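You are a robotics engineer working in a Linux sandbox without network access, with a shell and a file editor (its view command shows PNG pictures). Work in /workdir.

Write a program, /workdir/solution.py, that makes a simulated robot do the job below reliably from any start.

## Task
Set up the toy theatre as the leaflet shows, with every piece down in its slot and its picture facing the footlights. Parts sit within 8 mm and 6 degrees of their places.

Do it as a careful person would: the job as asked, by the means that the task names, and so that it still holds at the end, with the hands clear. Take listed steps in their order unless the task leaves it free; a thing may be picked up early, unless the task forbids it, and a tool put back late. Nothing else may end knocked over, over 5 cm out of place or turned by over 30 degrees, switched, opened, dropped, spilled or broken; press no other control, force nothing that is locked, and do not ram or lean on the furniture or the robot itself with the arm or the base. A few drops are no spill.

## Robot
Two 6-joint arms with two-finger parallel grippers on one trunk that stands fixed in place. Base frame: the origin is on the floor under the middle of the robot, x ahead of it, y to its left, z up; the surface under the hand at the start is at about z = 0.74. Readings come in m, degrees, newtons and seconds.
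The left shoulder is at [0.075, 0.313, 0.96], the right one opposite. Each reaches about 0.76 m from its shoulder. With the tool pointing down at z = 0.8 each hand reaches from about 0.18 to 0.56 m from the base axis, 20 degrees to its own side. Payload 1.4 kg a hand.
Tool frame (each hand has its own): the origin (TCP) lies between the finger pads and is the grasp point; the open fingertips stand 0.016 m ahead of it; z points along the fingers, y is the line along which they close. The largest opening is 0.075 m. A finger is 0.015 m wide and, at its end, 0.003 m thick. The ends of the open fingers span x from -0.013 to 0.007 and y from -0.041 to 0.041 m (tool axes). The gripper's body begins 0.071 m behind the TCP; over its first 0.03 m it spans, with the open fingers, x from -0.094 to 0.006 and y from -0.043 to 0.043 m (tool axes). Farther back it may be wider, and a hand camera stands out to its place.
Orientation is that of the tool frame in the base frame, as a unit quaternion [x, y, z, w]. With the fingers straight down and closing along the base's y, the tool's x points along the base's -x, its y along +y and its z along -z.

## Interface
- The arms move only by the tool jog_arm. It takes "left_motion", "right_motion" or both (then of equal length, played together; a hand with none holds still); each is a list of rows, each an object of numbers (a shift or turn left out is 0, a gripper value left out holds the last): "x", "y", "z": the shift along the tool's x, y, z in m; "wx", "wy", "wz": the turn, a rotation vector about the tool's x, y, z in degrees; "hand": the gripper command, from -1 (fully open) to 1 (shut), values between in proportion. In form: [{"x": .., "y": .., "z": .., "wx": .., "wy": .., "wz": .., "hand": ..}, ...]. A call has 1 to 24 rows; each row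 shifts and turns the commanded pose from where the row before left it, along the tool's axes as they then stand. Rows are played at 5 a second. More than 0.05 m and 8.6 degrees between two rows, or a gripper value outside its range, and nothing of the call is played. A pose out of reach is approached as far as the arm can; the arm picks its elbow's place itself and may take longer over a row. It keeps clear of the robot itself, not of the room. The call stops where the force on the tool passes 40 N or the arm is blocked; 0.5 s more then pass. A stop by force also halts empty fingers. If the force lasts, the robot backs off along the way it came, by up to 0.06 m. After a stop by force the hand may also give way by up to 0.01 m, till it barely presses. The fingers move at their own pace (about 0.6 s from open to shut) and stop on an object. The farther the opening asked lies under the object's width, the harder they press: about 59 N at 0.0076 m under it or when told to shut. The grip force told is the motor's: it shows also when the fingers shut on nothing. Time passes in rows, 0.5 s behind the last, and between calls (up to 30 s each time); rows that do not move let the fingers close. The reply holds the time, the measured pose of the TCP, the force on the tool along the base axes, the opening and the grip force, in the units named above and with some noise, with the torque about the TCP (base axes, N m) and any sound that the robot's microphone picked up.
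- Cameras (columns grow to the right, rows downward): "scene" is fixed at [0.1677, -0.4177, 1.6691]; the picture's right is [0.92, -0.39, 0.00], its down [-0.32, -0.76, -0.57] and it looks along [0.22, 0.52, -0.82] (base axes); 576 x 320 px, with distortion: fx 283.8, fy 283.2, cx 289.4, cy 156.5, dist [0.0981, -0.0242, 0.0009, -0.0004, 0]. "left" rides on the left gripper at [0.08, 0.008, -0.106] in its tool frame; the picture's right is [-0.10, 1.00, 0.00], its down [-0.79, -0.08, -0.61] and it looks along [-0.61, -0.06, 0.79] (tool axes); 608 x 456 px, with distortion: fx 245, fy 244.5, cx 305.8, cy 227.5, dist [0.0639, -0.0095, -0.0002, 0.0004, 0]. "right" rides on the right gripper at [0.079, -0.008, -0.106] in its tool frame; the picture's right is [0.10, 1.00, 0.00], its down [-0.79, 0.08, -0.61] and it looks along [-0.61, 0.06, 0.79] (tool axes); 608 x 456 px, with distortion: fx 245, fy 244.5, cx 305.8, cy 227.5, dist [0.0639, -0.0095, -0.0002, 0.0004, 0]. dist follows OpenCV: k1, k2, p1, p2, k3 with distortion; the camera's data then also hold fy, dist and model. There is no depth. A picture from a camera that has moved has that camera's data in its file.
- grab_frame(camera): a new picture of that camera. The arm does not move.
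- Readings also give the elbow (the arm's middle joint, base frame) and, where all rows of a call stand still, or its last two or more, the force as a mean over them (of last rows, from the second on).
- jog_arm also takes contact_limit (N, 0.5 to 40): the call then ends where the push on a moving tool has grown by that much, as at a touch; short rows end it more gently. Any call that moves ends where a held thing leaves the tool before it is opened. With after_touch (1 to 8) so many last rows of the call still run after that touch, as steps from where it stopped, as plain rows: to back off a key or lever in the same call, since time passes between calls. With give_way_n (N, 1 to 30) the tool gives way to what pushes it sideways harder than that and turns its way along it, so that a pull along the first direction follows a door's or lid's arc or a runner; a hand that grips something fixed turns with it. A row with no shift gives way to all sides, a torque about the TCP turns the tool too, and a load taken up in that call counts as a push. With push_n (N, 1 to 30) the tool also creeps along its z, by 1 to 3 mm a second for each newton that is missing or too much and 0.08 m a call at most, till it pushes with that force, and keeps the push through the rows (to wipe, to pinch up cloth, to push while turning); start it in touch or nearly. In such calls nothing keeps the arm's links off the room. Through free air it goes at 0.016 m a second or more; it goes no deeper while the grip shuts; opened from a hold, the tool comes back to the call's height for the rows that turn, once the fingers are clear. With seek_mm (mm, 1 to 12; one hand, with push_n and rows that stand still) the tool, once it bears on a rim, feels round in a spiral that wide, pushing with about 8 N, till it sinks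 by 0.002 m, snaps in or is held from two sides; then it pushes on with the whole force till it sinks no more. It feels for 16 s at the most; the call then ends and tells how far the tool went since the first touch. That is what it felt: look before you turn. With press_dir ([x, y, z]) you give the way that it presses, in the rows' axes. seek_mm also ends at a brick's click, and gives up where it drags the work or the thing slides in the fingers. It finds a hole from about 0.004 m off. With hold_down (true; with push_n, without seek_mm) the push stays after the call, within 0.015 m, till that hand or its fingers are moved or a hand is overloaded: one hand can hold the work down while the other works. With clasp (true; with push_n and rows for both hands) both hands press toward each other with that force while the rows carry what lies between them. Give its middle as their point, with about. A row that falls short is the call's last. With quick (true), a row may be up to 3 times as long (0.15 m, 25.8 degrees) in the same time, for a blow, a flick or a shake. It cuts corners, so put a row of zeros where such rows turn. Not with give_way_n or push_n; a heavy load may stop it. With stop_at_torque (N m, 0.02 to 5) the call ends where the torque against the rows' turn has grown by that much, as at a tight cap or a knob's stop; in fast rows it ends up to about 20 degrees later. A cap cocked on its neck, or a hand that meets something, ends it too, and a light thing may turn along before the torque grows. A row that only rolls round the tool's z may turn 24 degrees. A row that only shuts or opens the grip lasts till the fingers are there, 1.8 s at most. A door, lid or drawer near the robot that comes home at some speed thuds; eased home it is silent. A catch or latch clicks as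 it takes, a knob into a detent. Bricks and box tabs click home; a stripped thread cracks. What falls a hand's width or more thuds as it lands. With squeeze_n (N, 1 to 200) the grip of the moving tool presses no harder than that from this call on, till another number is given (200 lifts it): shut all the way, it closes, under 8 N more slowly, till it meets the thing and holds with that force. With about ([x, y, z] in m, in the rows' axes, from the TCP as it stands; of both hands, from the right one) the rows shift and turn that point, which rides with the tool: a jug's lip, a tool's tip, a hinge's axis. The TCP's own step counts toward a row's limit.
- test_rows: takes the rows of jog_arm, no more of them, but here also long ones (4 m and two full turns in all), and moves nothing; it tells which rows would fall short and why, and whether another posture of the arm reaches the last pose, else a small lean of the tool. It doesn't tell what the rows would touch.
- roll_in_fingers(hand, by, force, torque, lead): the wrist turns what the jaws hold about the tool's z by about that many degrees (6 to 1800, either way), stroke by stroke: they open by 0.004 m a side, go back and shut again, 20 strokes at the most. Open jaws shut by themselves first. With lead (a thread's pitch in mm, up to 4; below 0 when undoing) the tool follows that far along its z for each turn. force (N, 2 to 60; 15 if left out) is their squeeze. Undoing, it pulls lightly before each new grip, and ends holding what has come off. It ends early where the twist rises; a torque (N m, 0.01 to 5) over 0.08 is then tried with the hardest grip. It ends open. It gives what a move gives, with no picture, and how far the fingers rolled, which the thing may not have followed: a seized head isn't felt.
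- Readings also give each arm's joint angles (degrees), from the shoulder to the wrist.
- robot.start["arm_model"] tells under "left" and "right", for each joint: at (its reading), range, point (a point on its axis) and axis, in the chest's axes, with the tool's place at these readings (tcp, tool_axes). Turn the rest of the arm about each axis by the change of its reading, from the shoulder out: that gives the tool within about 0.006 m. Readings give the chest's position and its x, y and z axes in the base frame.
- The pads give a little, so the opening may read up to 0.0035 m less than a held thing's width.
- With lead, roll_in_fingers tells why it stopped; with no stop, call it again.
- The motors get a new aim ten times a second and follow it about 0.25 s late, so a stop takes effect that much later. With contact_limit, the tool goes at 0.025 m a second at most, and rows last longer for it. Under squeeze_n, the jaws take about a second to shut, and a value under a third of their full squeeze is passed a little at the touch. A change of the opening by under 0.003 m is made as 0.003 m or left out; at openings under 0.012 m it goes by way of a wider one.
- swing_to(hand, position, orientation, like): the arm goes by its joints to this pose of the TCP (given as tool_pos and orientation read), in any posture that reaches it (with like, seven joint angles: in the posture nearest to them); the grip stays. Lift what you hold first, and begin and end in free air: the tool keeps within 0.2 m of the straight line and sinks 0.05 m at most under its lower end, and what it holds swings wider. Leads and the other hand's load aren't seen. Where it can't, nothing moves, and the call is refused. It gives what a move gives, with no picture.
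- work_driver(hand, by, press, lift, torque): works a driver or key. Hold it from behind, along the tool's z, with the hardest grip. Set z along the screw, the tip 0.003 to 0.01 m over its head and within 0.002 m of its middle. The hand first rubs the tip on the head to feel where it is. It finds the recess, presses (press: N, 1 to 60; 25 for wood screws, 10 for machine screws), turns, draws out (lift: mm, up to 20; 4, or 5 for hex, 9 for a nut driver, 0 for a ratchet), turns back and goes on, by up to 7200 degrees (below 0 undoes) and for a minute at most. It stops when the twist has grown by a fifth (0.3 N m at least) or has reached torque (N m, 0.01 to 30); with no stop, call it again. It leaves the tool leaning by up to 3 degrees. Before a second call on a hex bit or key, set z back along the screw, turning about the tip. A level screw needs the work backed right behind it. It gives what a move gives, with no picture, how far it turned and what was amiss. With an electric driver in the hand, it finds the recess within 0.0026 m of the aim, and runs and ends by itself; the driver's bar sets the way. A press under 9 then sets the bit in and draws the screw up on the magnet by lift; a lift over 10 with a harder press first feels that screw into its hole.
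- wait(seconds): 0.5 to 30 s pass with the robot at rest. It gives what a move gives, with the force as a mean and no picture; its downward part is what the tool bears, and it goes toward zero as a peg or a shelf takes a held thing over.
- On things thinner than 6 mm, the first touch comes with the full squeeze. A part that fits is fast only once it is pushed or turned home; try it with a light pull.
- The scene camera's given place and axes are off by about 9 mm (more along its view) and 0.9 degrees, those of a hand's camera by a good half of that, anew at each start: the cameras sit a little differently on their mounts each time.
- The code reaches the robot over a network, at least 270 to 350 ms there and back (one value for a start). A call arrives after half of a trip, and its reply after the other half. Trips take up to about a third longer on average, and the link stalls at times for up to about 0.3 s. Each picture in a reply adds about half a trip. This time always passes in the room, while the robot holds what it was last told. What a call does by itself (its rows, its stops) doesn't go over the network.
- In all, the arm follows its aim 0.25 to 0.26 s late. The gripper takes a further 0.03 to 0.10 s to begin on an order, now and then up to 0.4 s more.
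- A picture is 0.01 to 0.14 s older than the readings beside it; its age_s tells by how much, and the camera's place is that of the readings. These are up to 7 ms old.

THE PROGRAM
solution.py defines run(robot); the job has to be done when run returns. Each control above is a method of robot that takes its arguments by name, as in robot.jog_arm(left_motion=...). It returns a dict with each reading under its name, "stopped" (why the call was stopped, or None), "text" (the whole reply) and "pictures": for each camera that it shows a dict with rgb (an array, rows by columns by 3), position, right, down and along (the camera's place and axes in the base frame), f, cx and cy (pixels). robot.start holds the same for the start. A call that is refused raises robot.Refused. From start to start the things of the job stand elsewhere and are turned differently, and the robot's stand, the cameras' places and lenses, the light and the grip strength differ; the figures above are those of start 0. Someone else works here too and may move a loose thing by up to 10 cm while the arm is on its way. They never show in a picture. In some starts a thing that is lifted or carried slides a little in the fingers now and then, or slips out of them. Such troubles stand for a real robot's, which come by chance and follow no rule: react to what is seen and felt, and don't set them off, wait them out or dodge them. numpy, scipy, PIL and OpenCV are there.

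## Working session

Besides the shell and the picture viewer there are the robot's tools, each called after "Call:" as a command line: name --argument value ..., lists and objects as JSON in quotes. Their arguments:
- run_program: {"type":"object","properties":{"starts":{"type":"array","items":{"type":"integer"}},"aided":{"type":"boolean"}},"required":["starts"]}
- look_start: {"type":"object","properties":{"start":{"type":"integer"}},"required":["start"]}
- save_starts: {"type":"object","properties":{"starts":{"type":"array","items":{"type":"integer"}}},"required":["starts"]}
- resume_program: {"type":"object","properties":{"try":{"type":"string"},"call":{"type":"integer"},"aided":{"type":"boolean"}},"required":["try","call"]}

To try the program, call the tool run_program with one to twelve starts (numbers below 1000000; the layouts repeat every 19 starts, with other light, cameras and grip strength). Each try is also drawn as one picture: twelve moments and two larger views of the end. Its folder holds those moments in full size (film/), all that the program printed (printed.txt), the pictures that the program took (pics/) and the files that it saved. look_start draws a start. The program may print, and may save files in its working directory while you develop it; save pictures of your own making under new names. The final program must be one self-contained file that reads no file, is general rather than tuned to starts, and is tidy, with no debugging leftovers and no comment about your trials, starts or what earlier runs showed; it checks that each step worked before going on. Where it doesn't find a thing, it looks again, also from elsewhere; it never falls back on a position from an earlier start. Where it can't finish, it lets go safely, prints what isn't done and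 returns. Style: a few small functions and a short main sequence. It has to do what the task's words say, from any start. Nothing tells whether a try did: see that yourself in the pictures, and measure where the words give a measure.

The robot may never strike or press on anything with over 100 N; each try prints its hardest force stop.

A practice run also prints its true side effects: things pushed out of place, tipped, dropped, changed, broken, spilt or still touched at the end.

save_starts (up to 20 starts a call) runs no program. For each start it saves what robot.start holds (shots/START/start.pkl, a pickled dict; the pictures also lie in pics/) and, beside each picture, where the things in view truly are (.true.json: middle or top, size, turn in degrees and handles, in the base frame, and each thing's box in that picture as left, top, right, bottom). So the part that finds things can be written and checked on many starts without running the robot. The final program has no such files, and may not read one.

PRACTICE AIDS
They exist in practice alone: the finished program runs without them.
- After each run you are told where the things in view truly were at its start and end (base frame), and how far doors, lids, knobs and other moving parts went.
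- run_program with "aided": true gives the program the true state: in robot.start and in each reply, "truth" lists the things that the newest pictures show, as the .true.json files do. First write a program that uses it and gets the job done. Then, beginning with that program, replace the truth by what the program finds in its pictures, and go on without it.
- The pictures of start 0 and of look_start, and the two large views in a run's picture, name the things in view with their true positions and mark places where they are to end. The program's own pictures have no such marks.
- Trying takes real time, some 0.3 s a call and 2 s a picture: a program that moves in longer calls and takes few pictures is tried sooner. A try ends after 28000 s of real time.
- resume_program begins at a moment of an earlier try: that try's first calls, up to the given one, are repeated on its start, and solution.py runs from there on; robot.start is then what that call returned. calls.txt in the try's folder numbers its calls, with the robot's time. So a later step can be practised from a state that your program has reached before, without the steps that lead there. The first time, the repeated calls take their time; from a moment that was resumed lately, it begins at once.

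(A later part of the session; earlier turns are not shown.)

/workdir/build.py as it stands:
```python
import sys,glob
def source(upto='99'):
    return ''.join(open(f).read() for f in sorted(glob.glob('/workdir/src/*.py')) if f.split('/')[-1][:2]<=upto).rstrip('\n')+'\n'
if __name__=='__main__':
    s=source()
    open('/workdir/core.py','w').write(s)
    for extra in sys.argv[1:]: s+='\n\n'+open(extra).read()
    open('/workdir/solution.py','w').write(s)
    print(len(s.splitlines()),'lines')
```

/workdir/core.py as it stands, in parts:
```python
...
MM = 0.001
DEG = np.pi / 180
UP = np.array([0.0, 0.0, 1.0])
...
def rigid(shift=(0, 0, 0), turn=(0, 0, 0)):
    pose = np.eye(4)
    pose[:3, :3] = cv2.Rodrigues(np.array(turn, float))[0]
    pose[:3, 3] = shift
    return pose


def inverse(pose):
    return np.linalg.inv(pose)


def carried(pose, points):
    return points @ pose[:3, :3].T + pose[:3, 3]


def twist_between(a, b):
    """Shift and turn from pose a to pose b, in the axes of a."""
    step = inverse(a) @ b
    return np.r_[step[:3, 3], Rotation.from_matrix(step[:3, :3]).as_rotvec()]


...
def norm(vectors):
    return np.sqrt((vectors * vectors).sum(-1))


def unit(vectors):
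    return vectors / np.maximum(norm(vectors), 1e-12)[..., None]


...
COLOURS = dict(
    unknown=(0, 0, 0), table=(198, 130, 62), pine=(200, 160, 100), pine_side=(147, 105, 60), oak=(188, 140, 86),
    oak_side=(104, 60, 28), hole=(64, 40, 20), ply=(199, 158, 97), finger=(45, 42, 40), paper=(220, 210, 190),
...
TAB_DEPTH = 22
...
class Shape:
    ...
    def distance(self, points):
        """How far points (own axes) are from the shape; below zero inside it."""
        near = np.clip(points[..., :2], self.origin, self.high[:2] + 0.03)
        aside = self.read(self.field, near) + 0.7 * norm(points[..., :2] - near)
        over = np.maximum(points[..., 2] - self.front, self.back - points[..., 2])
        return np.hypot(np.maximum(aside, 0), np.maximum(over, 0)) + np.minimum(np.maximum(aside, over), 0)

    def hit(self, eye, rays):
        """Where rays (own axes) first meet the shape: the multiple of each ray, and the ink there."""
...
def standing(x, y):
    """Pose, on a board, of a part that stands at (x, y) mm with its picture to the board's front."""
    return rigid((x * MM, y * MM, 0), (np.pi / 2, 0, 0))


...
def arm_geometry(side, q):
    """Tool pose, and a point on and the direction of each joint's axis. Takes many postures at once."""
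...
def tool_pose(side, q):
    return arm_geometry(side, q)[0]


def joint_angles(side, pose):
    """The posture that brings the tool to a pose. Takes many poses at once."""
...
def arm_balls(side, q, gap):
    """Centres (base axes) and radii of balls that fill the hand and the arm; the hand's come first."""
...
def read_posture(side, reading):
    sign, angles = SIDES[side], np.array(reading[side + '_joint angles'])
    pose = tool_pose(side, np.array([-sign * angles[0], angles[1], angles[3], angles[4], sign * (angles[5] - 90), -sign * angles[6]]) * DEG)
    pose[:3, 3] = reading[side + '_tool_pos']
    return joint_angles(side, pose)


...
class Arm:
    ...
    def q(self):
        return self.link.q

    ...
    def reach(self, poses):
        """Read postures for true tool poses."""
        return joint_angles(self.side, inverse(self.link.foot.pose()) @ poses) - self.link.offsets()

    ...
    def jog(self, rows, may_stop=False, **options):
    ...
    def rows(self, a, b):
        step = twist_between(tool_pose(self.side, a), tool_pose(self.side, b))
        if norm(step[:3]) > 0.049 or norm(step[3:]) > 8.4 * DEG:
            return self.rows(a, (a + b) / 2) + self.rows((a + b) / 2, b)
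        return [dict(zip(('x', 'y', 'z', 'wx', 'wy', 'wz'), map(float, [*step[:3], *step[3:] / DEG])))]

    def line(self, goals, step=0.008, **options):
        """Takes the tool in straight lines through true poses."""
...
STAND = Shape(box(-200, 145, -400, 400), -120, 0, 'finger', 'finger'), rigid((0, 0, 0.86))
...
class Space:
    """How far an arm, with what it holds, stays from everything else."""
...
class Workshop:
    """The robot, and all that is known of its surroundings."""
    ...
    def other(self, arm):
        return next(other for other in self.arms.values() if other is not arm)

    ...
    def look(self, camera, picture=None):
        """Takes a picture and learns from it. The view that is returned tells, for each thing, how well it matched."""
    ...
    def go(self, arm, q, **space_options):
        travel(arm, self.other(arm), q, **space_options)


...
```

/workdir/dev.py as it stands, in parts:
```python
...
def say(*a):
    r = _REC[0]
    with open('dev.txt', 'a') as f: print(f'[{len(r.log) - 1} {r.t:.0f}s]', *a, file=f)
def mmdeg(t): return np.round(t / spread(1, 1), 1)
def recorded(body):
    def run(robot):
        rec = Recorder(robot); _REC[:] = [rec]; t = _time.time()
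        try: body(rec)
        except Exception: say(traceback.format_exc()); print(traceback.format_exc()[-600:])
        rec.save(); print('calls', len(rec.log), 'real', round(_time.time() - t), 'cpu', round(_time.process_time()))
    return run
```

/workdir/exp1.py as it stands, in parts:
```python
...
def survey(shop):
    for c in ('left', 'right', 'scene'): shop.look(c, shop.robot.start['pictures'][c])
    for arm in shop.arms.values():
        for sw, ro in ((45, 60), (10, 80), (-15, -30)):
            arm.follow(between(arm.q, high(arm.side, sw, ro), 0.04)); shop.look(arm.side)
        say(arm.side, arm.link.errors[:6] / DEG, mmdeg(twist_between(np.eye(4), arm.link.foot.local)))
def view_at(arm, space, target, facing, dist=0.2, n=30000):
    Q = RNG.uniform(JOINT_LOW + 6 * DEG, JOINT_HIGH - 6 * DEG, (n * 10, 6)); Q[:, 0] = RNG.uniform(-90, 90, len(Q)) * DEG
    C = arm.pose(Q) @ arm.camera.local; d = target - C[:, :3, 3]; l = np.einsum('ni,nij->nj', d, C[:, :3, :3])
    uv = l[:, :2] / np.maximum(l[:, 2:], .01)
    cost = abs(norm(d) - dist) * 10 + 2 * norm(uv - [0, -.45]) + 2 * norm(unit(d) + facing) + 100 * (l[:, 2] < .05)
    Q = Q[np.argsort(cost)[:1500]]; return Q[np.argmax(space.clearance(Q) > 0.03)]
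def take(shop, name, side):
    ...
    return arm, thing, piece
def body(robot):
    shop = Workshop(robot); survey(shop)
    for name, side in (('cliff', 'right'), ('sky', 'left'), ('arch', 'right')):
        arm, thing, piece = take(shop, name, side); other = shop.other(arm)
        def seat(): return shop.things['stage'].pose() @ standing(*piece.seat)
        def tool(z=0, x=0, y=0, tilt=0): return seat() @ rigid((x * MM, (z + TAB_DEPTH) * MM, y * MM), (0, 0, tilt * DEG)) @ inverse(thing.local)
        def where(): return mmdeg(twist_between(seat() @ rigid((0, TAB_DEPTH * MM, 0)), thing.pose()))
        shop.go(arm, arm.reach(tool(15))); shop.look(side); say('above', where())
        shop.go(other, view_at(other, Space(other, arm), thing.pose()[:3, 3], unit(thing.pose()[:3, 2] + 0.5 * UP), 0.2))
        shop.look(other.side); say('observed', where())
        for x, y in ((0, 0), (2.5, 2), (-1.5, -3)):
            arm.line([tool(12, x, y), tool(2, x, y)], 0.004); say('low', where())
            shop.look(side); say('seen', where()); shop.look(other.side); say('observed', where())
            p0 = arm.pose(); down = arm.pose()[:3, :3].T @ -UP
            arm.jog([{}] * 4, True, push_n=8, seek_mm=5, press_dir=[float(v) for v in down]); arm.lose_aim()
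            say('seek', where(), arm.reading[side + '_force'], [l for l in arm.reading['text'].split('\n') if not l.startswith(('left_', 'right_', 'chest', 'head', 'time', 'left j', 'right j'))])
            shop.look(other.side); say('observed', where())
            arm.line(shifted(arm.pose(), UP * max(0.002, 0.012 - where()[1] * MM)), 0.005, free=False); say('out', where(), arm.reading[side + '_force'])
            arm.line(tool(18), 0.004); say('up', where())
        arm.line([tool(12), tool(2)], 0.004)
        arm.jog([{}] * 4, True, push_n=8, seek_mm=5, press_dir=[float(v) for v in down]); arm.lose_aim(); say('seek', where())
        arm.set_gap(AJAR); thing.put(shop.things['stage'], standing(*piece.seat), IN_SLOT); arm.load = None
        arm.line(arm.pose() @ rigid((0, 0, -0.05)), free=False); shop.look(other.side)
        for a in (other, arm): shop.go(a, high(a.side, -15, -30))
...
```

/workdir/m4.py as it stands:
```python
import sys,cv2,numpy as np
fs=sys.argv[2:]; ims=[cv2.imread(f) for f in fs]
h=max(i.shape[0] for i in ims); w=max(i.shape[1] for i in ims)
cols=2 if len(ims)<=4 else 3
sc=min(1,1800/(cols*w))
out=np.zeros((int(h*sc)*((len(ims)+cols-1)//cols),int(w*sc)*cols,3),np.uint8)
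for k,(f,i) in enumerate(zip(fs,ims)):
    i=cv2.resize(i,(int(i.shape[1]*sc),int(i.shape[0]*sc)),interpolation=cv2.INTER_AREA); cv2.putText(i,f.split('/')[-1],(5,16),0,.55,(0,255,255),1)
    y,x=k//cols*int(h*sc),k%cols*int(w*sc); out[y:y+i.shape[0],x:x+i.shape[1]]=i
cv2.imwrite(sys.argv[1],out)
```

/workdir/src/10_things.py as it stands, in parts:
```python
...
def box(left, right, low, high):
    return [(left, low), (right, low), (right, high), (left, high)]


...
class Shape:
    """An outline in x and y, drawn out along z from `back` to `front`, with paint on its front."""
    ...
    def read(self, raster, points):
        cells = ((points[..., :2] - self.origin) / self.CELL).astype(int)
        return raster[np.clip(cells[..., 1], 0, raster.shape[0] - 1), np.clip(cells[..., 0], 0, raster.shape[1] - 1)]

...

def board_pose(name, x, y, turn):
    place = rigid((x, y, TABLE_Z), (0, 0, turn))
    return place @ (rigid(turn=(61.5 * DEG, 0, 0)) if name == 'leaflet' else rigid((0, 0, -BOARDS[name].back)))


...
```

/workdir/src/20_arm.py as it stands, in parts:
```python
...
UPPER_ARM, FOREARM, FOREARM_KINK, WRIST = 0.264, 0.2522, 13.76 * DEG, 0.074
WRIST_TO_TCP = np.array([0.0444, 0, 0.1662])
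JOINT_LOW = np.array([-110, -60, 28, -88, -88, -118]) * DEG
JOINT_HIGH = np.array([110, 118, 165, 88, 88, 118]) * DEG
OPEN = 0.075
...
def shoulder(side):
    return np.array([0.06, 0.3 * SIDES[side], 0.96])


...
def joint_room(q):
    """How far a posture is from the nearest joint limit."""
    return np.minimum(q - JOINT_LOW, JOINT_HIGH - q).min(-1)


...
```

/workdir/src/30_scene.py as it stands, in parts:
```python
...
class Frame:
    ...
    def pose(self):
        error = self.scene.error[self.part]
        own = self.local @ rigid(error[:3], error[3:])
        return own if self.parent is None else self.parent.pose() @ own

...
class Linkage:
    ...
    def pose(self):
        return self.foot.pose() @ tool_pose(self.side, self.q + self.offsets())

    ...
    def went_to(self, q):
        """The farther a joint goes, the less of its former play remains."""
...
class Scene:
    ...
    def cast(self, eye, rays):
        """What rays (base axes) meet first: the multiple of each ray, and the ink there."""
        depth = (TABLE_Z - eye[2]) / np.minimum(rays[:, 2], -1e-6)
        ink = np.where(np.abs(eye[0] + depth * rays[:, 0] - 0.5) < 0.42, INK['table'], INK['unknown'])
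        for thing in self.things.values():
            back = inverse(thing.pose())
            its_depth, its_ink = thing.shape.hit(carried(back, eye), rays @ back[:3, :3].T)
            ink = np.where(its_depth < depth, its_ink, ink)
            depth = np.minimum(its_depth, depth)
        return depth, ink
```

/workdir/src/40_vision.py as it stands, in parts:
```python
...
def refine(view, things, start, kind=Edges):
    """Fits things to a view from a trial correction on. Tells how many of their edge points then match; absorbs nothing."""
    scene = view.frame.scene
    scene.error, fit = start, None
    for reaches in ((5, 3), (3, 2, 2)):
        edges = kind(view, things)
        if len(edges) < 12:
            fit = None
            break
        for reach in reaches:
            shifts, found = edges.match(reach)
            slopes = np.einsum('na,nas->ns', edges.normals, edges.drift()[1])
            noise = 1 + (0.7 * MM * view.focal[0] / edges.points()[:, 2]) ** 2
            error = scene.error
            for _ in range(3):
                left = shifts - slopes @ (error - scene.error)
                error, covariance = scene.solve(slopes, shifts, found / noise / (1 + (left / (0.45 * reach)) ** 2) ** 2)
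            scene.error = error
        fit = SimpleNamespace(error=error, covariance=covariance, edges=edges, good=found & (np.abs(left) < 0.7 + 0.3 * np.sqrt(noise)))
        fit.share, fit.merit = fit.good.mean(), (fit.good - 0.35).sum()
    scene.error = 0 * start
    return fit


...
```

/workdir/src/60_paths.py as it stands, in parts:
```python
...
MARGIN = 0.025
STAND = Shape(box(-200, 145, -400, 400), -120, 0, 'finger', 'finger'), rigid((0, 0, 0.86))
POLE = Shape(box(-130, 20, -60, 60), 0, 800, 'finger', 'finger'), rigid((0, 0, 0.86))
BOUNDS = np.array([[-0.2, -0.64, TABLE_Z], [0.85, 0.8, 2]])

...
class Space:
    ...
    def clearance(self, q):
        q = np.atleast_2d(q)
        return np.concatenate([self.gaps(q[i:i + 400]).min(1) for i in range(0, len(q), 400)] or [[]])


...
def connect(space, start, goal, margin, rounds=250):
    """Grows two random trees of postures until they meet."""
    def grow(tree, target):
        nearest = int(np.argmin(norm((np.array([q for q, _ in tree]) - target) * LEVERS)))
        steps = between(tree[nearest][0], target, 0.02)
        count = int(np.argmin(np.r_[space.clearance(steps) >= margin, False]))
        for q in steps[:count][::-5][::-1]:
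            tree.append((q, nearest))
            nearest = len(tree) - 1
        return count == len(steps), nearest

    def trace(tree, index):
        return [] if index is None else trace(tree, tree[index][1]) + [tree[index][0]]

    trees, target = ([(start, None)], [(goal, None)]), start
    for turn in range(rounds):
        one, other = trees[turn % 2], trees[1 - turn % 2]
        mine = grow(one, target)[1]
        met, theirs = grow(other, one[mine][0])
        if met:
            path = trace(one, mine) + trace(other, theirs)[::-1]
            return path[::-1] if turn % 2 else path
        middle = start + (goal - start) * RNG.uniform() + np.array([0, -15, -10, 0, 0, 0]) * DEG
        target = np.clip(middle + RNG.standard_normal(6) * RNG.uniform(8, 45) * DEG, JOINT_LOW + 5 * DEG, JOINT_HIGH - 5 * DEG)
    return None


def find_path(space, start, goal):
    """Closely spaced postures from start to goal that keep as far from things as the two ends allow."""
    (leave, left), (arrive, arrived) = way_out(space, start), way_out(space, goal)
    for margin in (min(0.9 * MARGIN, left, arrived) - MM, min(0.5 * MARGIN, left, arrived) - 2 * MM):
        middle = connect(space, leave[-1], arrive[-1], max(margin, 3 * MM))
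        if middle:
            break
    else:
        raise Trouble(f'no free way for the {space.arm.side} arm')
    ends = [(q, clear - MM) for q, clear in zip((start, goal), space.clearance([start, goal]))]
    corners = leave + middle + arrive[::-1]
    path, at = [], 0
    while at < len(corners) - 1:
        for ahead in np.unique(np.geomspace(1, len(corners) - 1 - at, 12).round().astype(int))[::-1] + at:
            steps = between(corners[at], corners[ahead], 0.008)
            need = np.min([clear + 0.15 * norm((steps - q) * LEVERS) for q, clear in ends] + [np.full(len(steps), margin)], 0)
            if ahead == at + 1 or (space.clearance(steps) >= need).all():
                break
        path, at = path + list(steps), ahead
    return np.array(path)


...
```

View /workdir/tmp/a.png

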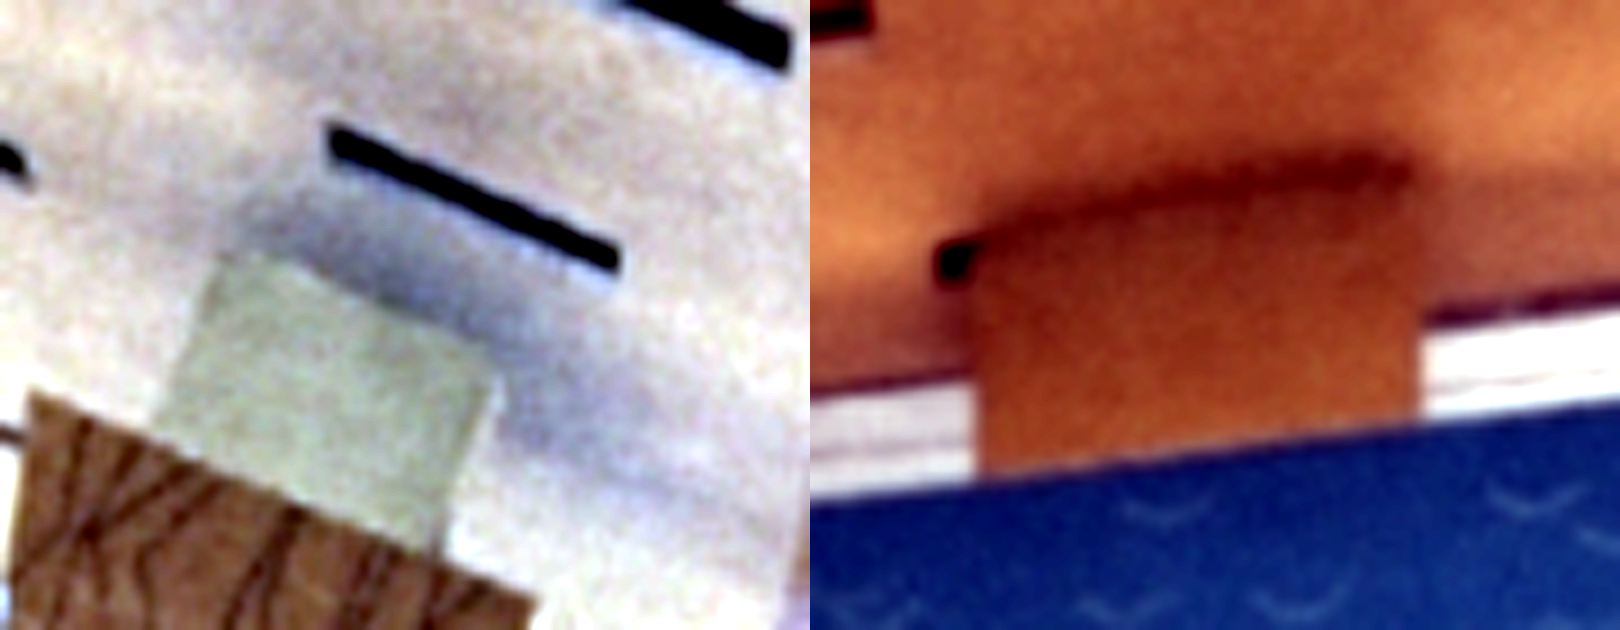

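```bash
cd /workdir && python3 - <<'E'
s=open('src/20_arm.py').read()
s=s.replace('''    """How far a posture is from the nearest joint limit."""
    return np.minimum(q - JOINT_LOW, JOINT_HIGH - q).min(-1)
''','''    """How far a posture is from the nearest joint limit, or from having the wrist over the shoulder."""
    lift, bend, pitch = q[..., 1], q[..., 2], q[..., 3]
    out = 0.02 + UPPER_ARM * np.sin(lift) + FOREARM * np.sin(lift + bend - FOREARM_KINK) + WRIST * np.sin(lift + bend + pitch)
    return np.minimum(np.minimum(q - JOINT_LOW, JOINT_HIGH - q).min(-1), (out - 0.07) / 0.3)
''')
s=s.replace("JOINT_LOW = np.array([-110, -60, 28, -88, -88, -118]) * DEG\nJOINT_HIGH = np.array([110, 118, 165, 88, 88, 118]) * DEG","JOINT_LOW = np.array([-110, -60, 28, -88, -84, -118]) * DEG\nJOINT_HIGH = np.array([110, 118, 165, 88, 84, 118]) * DEG")
open('src/20_arm.py','w').write(s)
s=open('src/60_paths.py').read()
s=s.replace("count = int(np.argmin(np.r_[space.clearance(steps) >= margin, False]))","count = int(np.argmin(np.r_[(space.clearance(steps) >= margin) & (joint_room(steps) >= room), False]))")
s=s.replace("    trees, target = ([(start, None)], [(goal, None)]), start\n","    trees, target = ([(start, None)], [(goal, None)]), start\n    room = min(0, joint_room(start), joint_room(goal))\n")
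s=s.replace("if ahead == at + 1 or (space.clearance(steps) >= need).all():","if ahead == at + 1 or ((space.clearance(steps) >= need) & (joint_room(steps) >= min(0, joint_room(start)))).all():")
s=s.replace('''STAND = Shape(box(-200, 145, -400, 400), -120, 0, 'finger', 'finger'), rigid((0, 0, 0.86))
POLE = Shape(box(-130, 20, -60, 60), 0, 800, 'finger', 'finger'), rigid((0, 0, 0.86))
''','')
open('src/60_paths.py','w').write(s)
s=open('src/10_things.py').read()
s=s.replace('''def board_pose(''','''STAND = Shape(box(-200, 145, -400, 400), -120, 0, 'unknown', 'unknown'), rigid((0, 0, 0.86))
POLE = Shape(box(-130, 20, -60, 60), 0, 800, 'unknown', 'unknown'), rigid((0, 0, 0.86))


def board_pose(''').replace("}\n\n\nSTAND","}\nSTAND")
open('src/10_things.py','w').write(s)
E
python3 - <<'E'
import sys; sys.path.insert(0,'/workdir')
import cv2,json,glob,numpy as np
from camlib import *
print(open('/workdir/camlib.py').read()[:1500])
E
python3 m4.py tmp/a.jpg runs/008_start13/v025_right.jpg runs/008_start13/v030_right.jpg runs/008_start13/v060_left.jpg runs/008_start13/v105_right.jpg
```

```text
import numpy as np, cv2, json, pickle
from PIL import Image
def load_pic(path):
    d=json.load(open(path.replace('.png','.json')))
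    d={k:(np.array(v) if isinstance(v,list) else v) for k,v in d.items()}
    d['rgb']=np.array(Image.open(path).convert('RGB'))
    return d
def K(p): return np.array([[p['f'],0,p['cx']],[0,p['fy'],p['cy']],[0,0,1.]])
def camT(p):
    T=np.eye(4); R=np.c_[p['right'],p['down'],p['along']]
    u,s,v=np.linalg.svd(R); T[:3,:3]=u@v; T[:3,3]=p['position']; return T
def rays(p,uv,T=None):
    T=camT(p) if T is None else T
    n=cv2.undistortPoints(np.array(uv,float).reshape(-1,1,2),K(p),np.array(p['dist'],float)).reshape(-1,2)
    return np.c_[n,np.ones(len(n))]@T[:3,:3].T
def onplane(p,uv,z,T=None):
    T=camT(p) if T is None else T
    r=rays(p,uv,T); t=(z-T[2,3])/r[:,2]; return T[:3,3]+r*t[:,None]
def proj(p,X,T=None):
    T=camT(p) if T is None else T
    c=(np.array(X,float).reshape(-1,3)-T[:3,3])@T[:3,:3]
    x,y=c[:,0]/c[:,2],c[:,1]/c[:,2]; r2=x*x+y*y; k1,k2,p1,p2,k3=p['dist']
    g=1+k1*r2+k2*r2*r2
    return np.c_[p['f']*(x*g+2*p1*x*y+p2*(r2+2*x*x))+p['cx'],p['fy']*(y*g+p1*(r2+2*y*y)+2*p2*x*y)+p['cy']]
def frame(x,y,z,yaw):
    T=np.eye(4); c,s=np.cos(np.radians(yaw)),np.sin(np.radians(yaw)); T[:2,:2]=[[c,-s],[s,c]]; T[:3,3]=x,y,z; return T
def rectify(p,F,xr,yr,res=0.0005,T=None,plane='xy',off=0.):
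    u,v=np.meshgrid(np.arange(xr[0],xr[1],res),np.arange(yr[1],yr[0],-res))
    L=np.stack([u,v,0*u+off] if plane=='xy' else [u,0*u+off,v],-1).re
```

View /workdir/tmp/a.jpg

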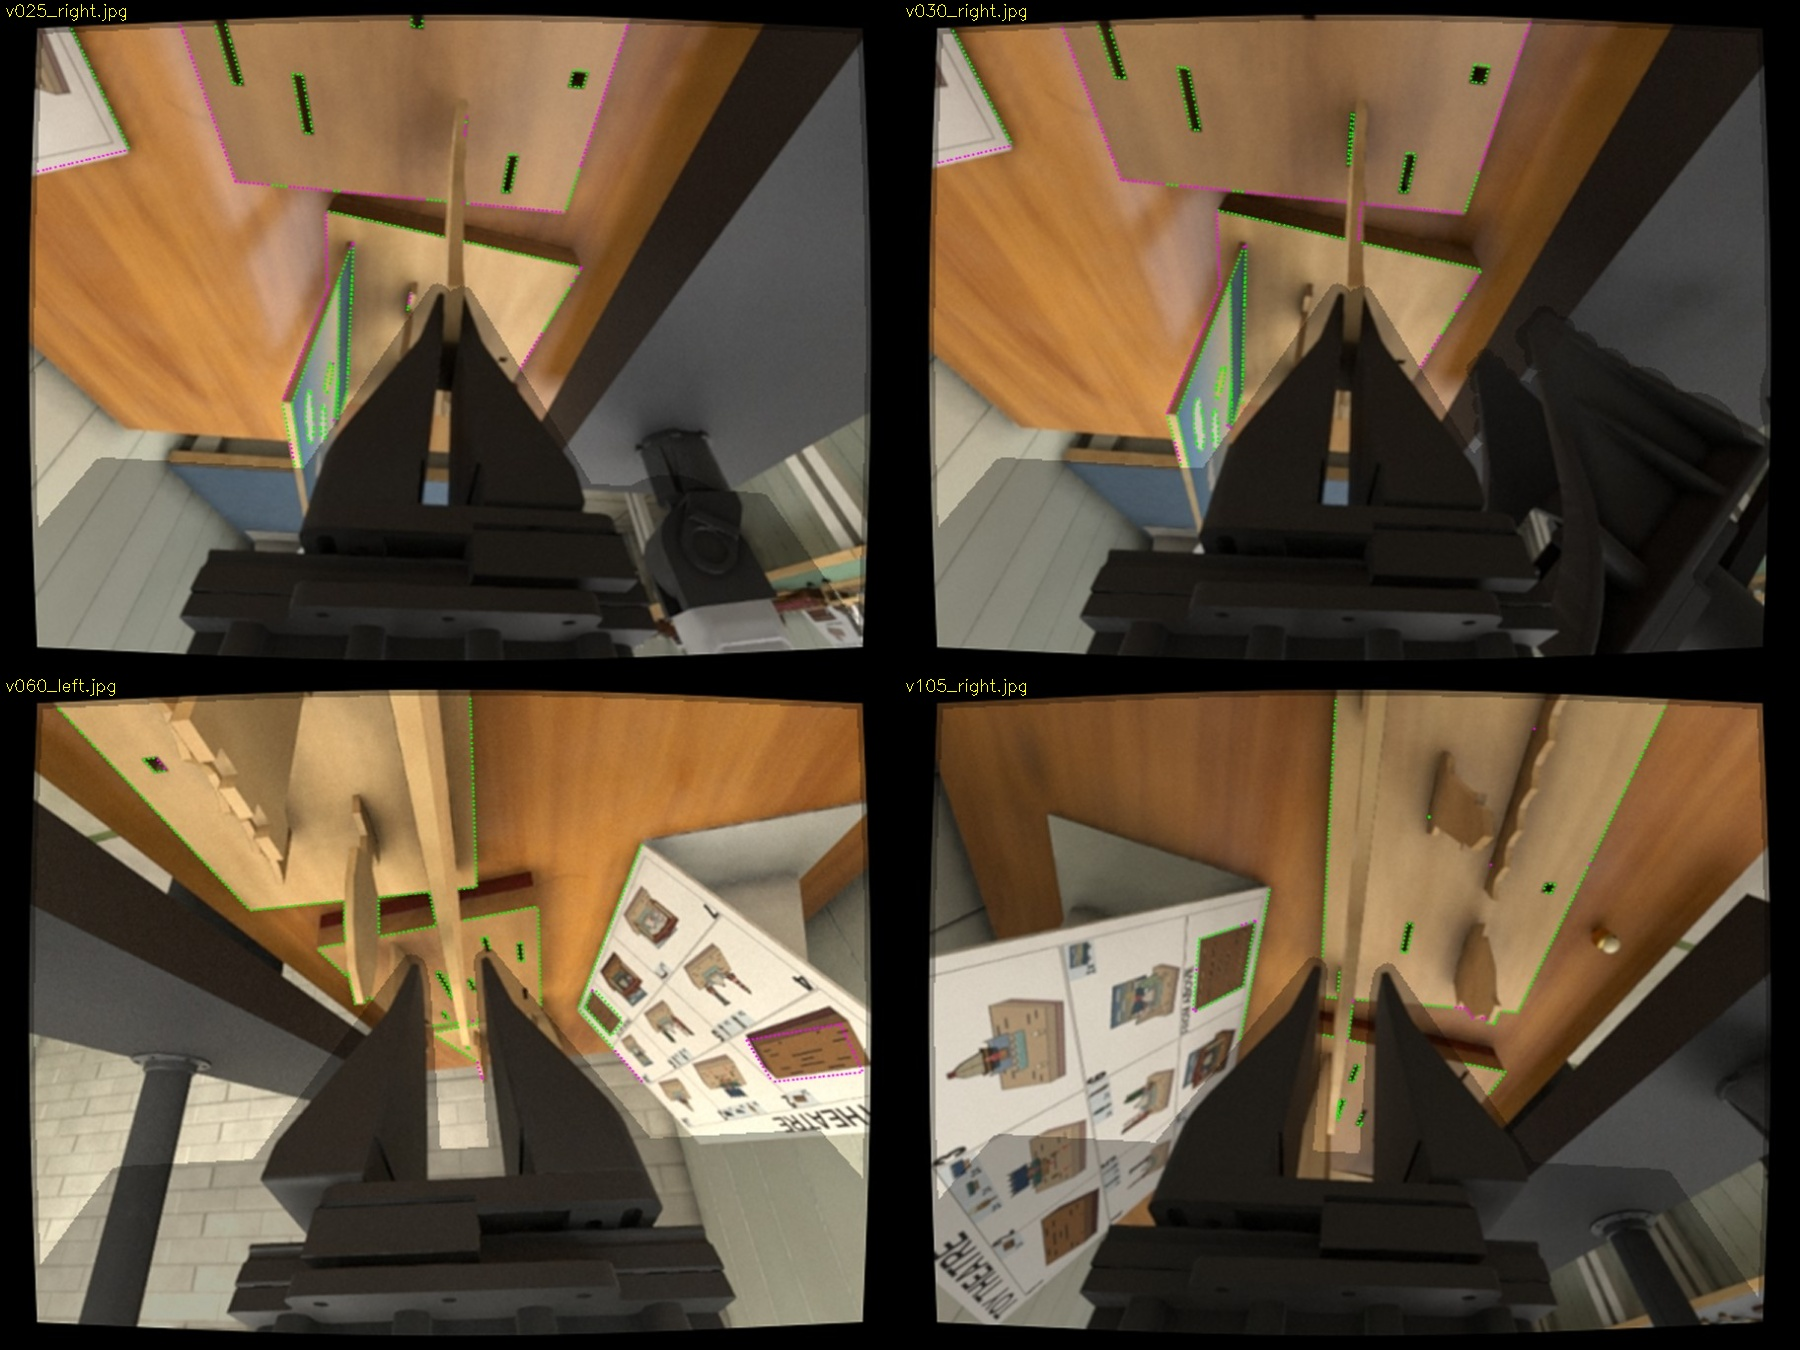

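```bash
cd /workdir && python3 - <<'E'
s=open('src/30_scene.py').read()
s=s.replace('''        for thing in self.things.values():
            back = inverse(thing.pose())
            its_depth, its_ink = thing.shape.hit(''','''        for shape, pose in [(thing.shape, thing.pose()) for thing in self.things.values()] + [STAND]:
            back = inverse(pose)
            its_depth, its_ink = shape.hit(''')
open('src/30_scene.py','w').write(s)
s=open('src/40_vision.py').read()
s=s.replace("        fit.share, fit.merit = fit.good.mean(), (fit.good - 0.35).sum()\n","        fit.weights = np.minimum(norm(edges.steps[:, 3]) / 0.12, 1) ** 2\n        fit.share, fit.merit = np.average(fit.good, weights=fit.weights), (fit.good - 0.35).sum()\n")
open('src/40_vision.py','w').write(s)
e=open('exp1.py').read()
head=e[:e.index('def body(')]
open('exphead.py','w').write(head)
open('exp2.py','w').write('''
def creep(arm, goal, n, where):
    """closed loop on joints using exact deflections"""
    for k in range(n):
        want = arm.reach(goal); err = want - arm.q; q0 = arm.q
        ways = np.sign(err) * (np.abs(err) > 0.02 * DEG)
        aim = np.where(ways == 0, arm.aim, np.where(ways == arm.ways, arm.aim + err, arm.q + err + arm.servo.values[:, 0] + 0.8 * ways * arm.servo.values[:, 1]))
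        arm.jog(arm.rows(arm.aim, aim)); arm.aim = aim; arm.ways = np.where(ways == 0, arm.ways, ways)
        say('  creep', where(), 'err', err / DEG, 'moved', (arm.q - q0) / DEG, 'defl', (arm.aim - arm.q) / DEG)
def body(robot):
    shop = Workshop(robot); survey(shop)
    for name, side in (('cliff', 'right'),):
        arm, thing, piece = take(shop, name, side); other = shop.other(arm)
        def seat(): return shop.things['stage'].pose() @ standing(*piece.seat)
        def tool(z=0, x=0, y=0, tilt=0): return seat() @ rigid((x * MM, (z + TAB_DEPTH) * MM, y * MM), (0, 0, tilt * DEG)) @ inverse(thing.local)
        def where(): return mmdeg(twist_between(seat() @ rigid((0, TAB_DEPTH * MM, 0)), thing.pose()))
        shop.go(arm, arm.reach(tool(15))); shop.look(side); say('above', where())
        shop.go(other, view_at(other, Space(other, arm), thing.pose()[:3, 3], unit(thing.pose()[:3, 2] + 0.8 * UP), 0.17))
        shop.look(other.side); say('observed', where())
        for x, y in ((0, 0), (0, 1), (0, -1), (0, 1.8), (0, -1.8), (1.5, 0), (-1.5, 0), (2.7, 0), (-2.7, 0), (0, 2.6), (0, -2.6)):
            say('TRIAL', x, y)
            q0 = arm.q; arm.line([tool(3, x, y)], 0.004); arm.ways = np.sign(arm.q - q0); say('low', where(), (arm.aim - arm.q) / DEG)
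            creep(arm, tool(1.5, x, y), 3, where)
            shop.look(other.side); say('observed', where())
            for z in (-1.5, -6, -12):
                aim = arm.aim + arm.reach(tool(z, x, y)) - arm.reach(tool({-1.5: 1.5, -6: -1.5, -12: -6}[z], x, y))
                arm.jog(arm.rows(arm.aim, (arm.aim + aim) / 2) + arm.rows((arm.aim + aim) / 2, aim)); arm.aim = aim
                say('  down', z, where(), arm.reading[side + '_force'])
            shop.look(other.side); say('observed', where())
            arm.line([tool(2, x, y), tool(14, x, y)], 0.005, free=False); say('out', where(), arm.reading[side + '_force'])
        # re-sync test
        arm.line(tool(25), 0.004); say('defl', (arm.aim - arm.q) / DEG, where())
        arm.jog([{'y': 0.006, 'wz': 2}]); T = tool_pose(side, arm.aim)
        r = robot.swing_to(hand=side, position=[float(v) for v in T[:3, 3]], orientation=[float(v) for v in Rotation.from_matrix(T[:3, :3]).as_quat()], like=arm.reading[side + '_joint angles'])
        arm.reading = r; arm.link.went_to(read_posture(side, r)); say('swung', (arm.aim - arm.q) / DEG, where(), r['text'][-300:])
        for z in (15, 25): arm.line(tool(z), 0.004); say('defl', (arm.aim - arm.q) / DEG, where())
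run = recorded(body)
''')
E
python3 build.py dev.py exphead.py exp2.py && python3 mock.py 13 2>&1 | tail -5
```

```text
1272 lines
    try: r = getattr(self.robot, name)(**kw)
             ~~~~~~~^^^^^^^^^^^^^^^^^^
AttributeError: 'Mock' object has no attribute 'swing_to'

calls 142 real 18 cpu 31
```

Call:
run_program --starts '[13]'

```text
start 13: the program ran to its end; ended at 74 s after 29 calls; force stops 0; side effects: theatre cliff is still touched; picture: runs/009_start13/film.png
truly, at the start (base frame, m): theatre stage middle [0.347, -0.036, 0.764], turned -89.0 degrees; blue wave cutout middle [0.285, 0.284, 0.786], turned -97.0 degrees; ship cutout middle [0.349, -0.308, 0.81], turned -79.0 degrees; teal wave cutout middle [0.373, -0.434, 0.775], turned -79.0 degrees; lighthouse cutout middle [0.432, -0.423, 0.829], turned -79.0 degrees; castle cutout middle [0.352, 0.336, 0.826], turned -97.0 degrees; tree cutout middle [0.337, 0.217, 0.834], turned -97.0 degrees; cliff cutout middle [0.409, -0.305, 0.832], turned -79.0 degrees; sky backdrop middle [0.404, 0.269, 0.841], turned -97.0 degrees; theatre arch middle [0.48, -0.353, 0.858], turned -79.0 degrees; brass footlight middle [0.203, 0.364, 0.76], turned 157.0 degrees; brass footlight middle [0.217, -0.355, 0.76], turned 63.0 degrees; scenery holder middle [0.315, 0.28, 0.756], turned -97.0 degrees; scenery holder middle [0.391, -0.37, 0.756], turned -79.0 degrees; leaflet middle [0.651, -0.099, 0.873], turned -92.0 degrees
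truly, at the end (base frame, m): theatre stage middle [0.347, -0.036, 0.764], turned -89.0 degrees; blue wave cutout middle [0.285, 0.284, 0.786], turned -97.0 degrees; teal wave cutout middle [0.373, -0.434, 0.775], turned -79.0 degrees; lighthouse cutout middle [0.432, -0.423, 0.829], turned -79.0 degrees; castle cutout middle [0.352, 0.336, 0.826], turned -97.0 degrees; tree cutout middle [0.337, 0.217, 0.834], turned -97.0 degrees; cliff cutout middle [0.311, 0.058, 0.881], turned -89.0 degrees; sky backdrop middle [0.404, 0.269, 0.841], turned -97.0 degrees; theatre arch middle [0.48, -0.353, 0.858], turned -79.0 degrees; scenery holder middle [0.315, 0.28, 0.756], turned -97.0 degrees; leaflet middle [0.651, -0.099, 0.873], turned -92.0 degrees; scenery holder middle [0.391, -0.37, 0.756], turned -79.0 degrees
^^^^^^^^^^^^^^^^^^^^^^^
  File "solution.py", line 1026, in travel
    arm.follow(np.array([np.interp(rows, time, np.r_[arm.q[j], path[:, j]]) for j in range(6)]).T)
    ~~~~~~~~~~^^^^^^^^^^^^^^^^^^^^^^^^^^^^^^^^^^^^^^^^^^^^^^^^^^^^^^^^^^^^^^^^^^^^^^^^^^^^^^^^^^^^
  File "solution.py", line 840, in follow
    self.jog(rows[first:first + 24], **options)
    ~~~~~~~~^^^^^^^^^^^^^^^^^^^^^^^^^^^^^^^^^^^
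  File "solution.py", line 825, in jog
    raise Trouble(f'the {self.side} arm was stopped: {self.reading["stopped"] or "out of reach"}')
<run_path>.Trouble: the left arm was stopped: out of reach

calls 30 real 65 cpu 15
```

```bash
cd /workdir && cat > lg.py <<'E'
import pickle,sys
L=pickle.load(open(sys.argv[1]+'/log.pkl','rb'))
for i in map(int,sys.argv[2:]):
    print('---',i,L[i][0],{k:(len(v) if isinstance(v,list) else v) for k,v in L[i][1].items()}); print('\n'.join(l for l in L[i][2].get('text',str(L[i][2])).split('\n') if not l.startswith(('chest','head'))))
E
python3 lg.py runs/009_start13 -2 -1; python3 - <<'E'
from core import *
import pickle
np.set_printoptions(linewidth=200, suppress=True, precision=1)
L=pickle.load(open('runs/009_start13/log.pkl','rb'))
T=tool_pose('left',read_posture('left',L[0][2]))
for n,kw,r in L[1:]:
    if n=='jog_arm' and 'left_motion' in kw:
        Q=[]
        for row in kw['left_motion']:
            g=lambda n:row.get(n,0)
            T=T@rigid((g('x'),g('y'),g('z')),np.radians([g('wx'),g('wy'),g('wz')])); Q.append(joint_angles('left',T))
for q in Q: print(q/DEG, round(joint_room(q)/DEG,1), tool_pose('left',q)[:3,3]*1000)
E
```

```text
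--- -2 jog_arm {'left_motion': 24}
time_s: 71.6
left_tool_pos: [0.1857, -0.0326, 0.9468]
left_orientation: [0.798, 0.467, 0.297, 0.237]
left_force: [0.1, 1.7, 0.3]
left_moment: [0.04, 0.08, -0.07]
left_finger_gap: 0.0751
left_finger_force: 0.2
left_joint angles: [91.1, 19.2, 0.0, 103.5, 50.2, 134.2, -31.1]
left_elbow: [0.0581, 0.1931, 1.2089]
right_tool_pos: [0.3039, 0.0839, 0.9574]
right_orientation: [0.707, -0.699, -0.059, -0.089]
right_force: [1.8, 3.4, 0.5]
right_moment: [-0.02, 0.02, 0.01]
right_finger_gap: 0.0041
right_finger_force: 59.3
right_joint angles: [58.9, 41.5, 0.0, 52.2, 74.8, 85.8, -31.3]
right_elbow: [0.1611, -0.133, 1.158]
left joints allow a turn about the tool's z of: [90.0, -30.0]
--- -1 jog_arm {'left_motion': 13}
time_s: 74.2
left_tool_pos: [0.2074, -0.028, 0.9043]
left_orientation: [0.777, 0.48, 0.364, 0.185]
left_force: [0.5, 3.7, 1.5]
left_moment: [-0.07, 0.18, -0.05]
left_finger_gap: 0.0751
left_finger_force: 0.0
left_joint angles: [88.2, 31.1, 0.0, 99.6, 52.6, 138.1, -27.0]
left_elbow: [0.065, 0.1441, 1.1858]
left hand out of reach, approached as far as the arm can: row 9 (row 9: the arm would meet the robot's body; short by 0.005 m and 1.0 degrees)
right_tool_pos: [0.3039, 0.0837, 0.9576]
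right_orientation: [0.707, -0.699, -0.059, -0.089]
right_force: [2.1, 3.8, 0.5]
right_moment: [-0.01, 0.02, 0.03]
right_finger_gap: 0.0041
right_finger_force: 59.1
right_joint angles: [58.9, 41.5, 0.0, 52.2, 74.8, 85.8, -31.3]
right_elbow: [0.1611, -0.133, 1.158]
left joints allow a turn about the tool's z of: [0.0, -30.0]
[-90.3  21.5 102.1  50.7  45.4  30.4] 19.7 [192.7 -33.8 942.3]
[-89.9  22.9 101.8  50.9  45.9  29.9] 20.1 [195.1 -33.3 936.9]
[-89.6  24.3 101.4  51.1  46.3  29.4] 20.4 [197.4 -32.6 931.7]
[-89.3  25.6 101.   51.4  46.8  28.9] 20.7 [199.7 -31.9 926.5]
[-89.   27.  100.7  51.6  47.2  28.5] 21.0 [202.  -31.1 921.3]
[-88.7  28.3 100.3  51.9  47.7  28. ] 21.3 [204.2 -30.2 916. ]
[-88.4  29.7 100.   52.1  48.1  27.5] 21.6 [206.5 -29.2 910.7]
[-88.1  31.2  99.6  52.4  48.6  26.9] 21.9 [209.  -28.  904.8]
[-87.7  33.1  99.1  52.7  49.2  26.3] 22.3 [212.1 -26.3 897.6]
[-87.1  35.5  98.4  53.1  50.   25.4] 22.9 [216.  -23.8 888.2]
[-86.5  38.3  97.7  53.6  50.9  24.4] 23.5 [220.4 -20.6 877.3]
[-85.8  41.5  96.8  54.2  51.9  23.3] 24.2 [225.4 -16.3 864.7]
[-85.3  43.6  96.3  54.5  52.6  22.5] 24.7 [228.6 -13.2 856.5]
```

```bash
cd /workdir && python3 - <<'E'
from core import *
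np.set_printoptions(linewidth=200, suppress=True, precision=0)
q=np.array([-87.9,32.2,99.3,52.6,49,26.6])*DEG
c,r=arm_balls('left',q,.075)
_,J,_=arm_geometry('left',q); print(J*1000)
for sh,po in (STAND,POLE):
    d=sh.distance(carried(inverse(po),c))-r; i=np.argsort(d)[:4]; print(i,len(c),d[i]*1000,c[i]*1000,r[i]*1000)
E
ls runs; grep -h -o "the arm [a-z' ]*\|its [a-z ]*" -r runs/00[3-6]*/printed.txt | sort | uniq -c | sort -rn | head
```

```text
[[  60.  300.  960.]
 [  61.  280.  960.]
 [  66.  139. 1183.]
 [  74.  -84. 1066.]
 [  74.  -78.  992.]
 [  74.  -78.  992.]]
[0 1 2 3] 70 [9.e+37 9.e+37 9.e+37 9.e+37] [[197.  -5. 870.]
 [244. -42. 920.]
 [195. -10. 867.]
 [242. -47. 917.]] [4. 4. 4. 4.]
[0 1 2 3] 70 [9.e+37 9.e+37 9.e+37 9.e+37] [[197.  -5. 870.]
 [244. -42. 920.]
 [195. -10. 867.]
 [242. -47. 917.]] [4. 4. 4. 4.]
002_start6
003_start9
004_start13
005_start13
006_start13
006_start32
007_start13
008_start13
009_start13
      1 the arm can'
      1 the arm can
      1 its end 
```

View /workdir/runs/009_start13/film.png

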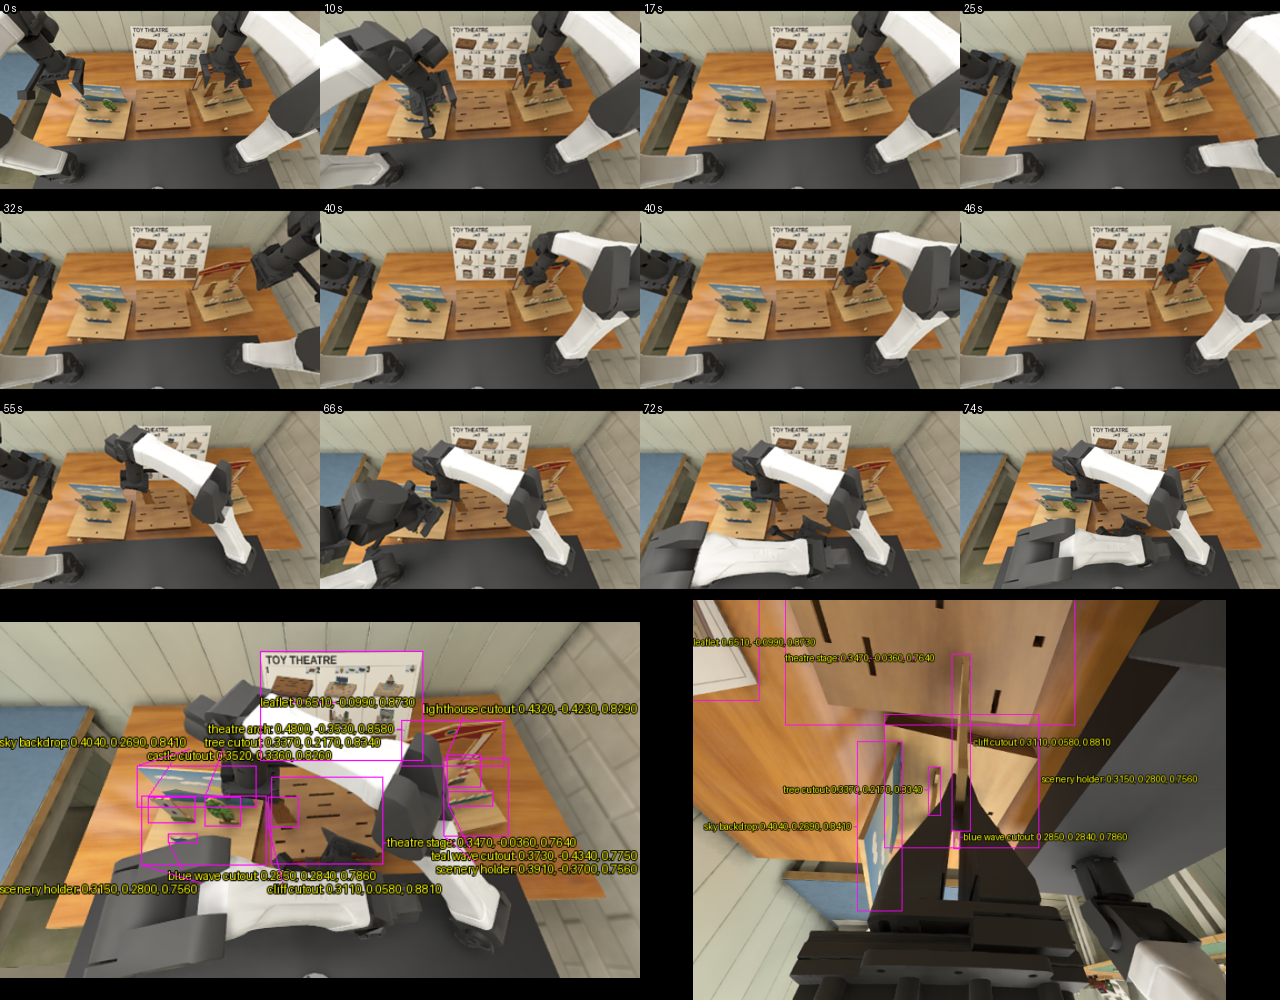

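```bash
cd /workdir && sed -i "s/    unknown=(0, 0, 0), table=/    outside=(0, 0, 0), unknown=(0, 0, 0), table=/" src/10_things.py && python3 build.py dev.py exphead.py exp2.py && python3 - <<'E'
from core import *
np.set_printoptions(linewidth=200, suppress=True, precision=0)
q=np.array([-87.9,32.2,99.3,52.6,49,26.6])*DEG
c,r=arm_balls('left',q,.075)
for sh,po in (STAND,POLE):
    d=sh.distance(carried(inverse(po),c))-r; i=np.argsort(d)[:4]; print(i,len(c),d[i]*1000,c[i]*1000,r[i]*1000)
E
```

```text
1272 lines
[36 28 34 22] 70 [ 4.  8. 12. 17.] [[124. -65. 877.]
 [148. -43. 878.]
 [129. -48. 885.]
 [164. -33. 875.]] [13. 10. 13.  7.]
[64 63 62 60] 70 [ 5.  6.  7. 13.] [[  69.   50. 1136.]
 [  71.    6. 1113.]
 [  72.  -39. 1089.]
 [  74.  -84. 1066.]] [38. 38. 38. 42.]
```

Call:
run_program --starts '[13]'

```text
start 13: the program ran to its end; ended at 211 s after 144 calls; force stops 0; side effects: theatre cliff is still touched; picture: runs/010_start13/film.png
truly, at the start (base frame, m): theatre stage middle [0.347, -0.036, 0.764], turned -89.0 degrees; blue wave cutout middle [0.285, 0.284, 0.786], turned -97.0 degrees; ship cutout middle [0.349, -0.308, 0.81], turned -79.0 degrees; teal wave cutout middle [0.373, -0.434, 0.775], turned -79.0 degrees; lighthouse cutout middle [0.432, -0.423, 0.829], turned -79.0 degrees; castle cutout middle [0.352, 0.336, 0.826], turned -97.0 degrees; tree cutout middle [0.337, 0.217, 0.834], turned -97.0 degrees; cliff cutout middle [0.409, -0.305, 0.832], turned -79.0 degrees; sky backdrop middle [0.404, 0.269, 0.841], turned -97.0 degrees; theatre arch middle [0.48, -0.353, 0.858], turned -79.0 degrees; brass footlight middle [0.203, 0.364, 0.76], turned 157.0 degrees; brass footlight middle [0.217, -0.355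, 0.76], turned 63.0 degrees; scenery holder middle [0.315, 0.28, 0.756], turned -97.0 degrees; scenery holder middle [0.391, -0.37, 0.756], turned -79.0 degrees; leaflet middle [0.651, -0.099, 0.873], turned -92.0 degrees
truly, at the end (base frame, m): theatre stage middle [0.347, -0.036, 0.764], turned -89.0 degrees; blue wave cutout middle [0.285, 0.284, 0.786], turned -97.0 degrees; ship cutout middle [0.349, -0.308, 0.81], turned -79.0 degrees; teal wave cutout middle [0.373, -0.434, 0.775], turned -79.0 degrees; lighthouse cutout middle [0.432, -0.423, 0.829], turned -79.0 degrees; castle cutout middle [0.352, 0.336, 0.826], turned -97.0 degrees; tree cutout middle [0.337, 0.217, 0.834], turned -97.0 degrees; cliff cutout middle [0.305, 0.062, 0.895], turned -90.0 degrees; sky backdrop middle [0.404, 0.269, 0.841], turned -97.0 degrees; theatre arch middle [0.48, -0.353, 0.858], turned -79.0 degrees; brass footlight middle [0.203, 0.364, 0.76], turned 157.0 degrees; scenery holder middle [0.315, 0.28, 0.756], turned -97.0 degrees; leaflet middle [0.651, -0.099, 0.873], turned -92.0 degrees
calls 145 real 209 cpu 25
```

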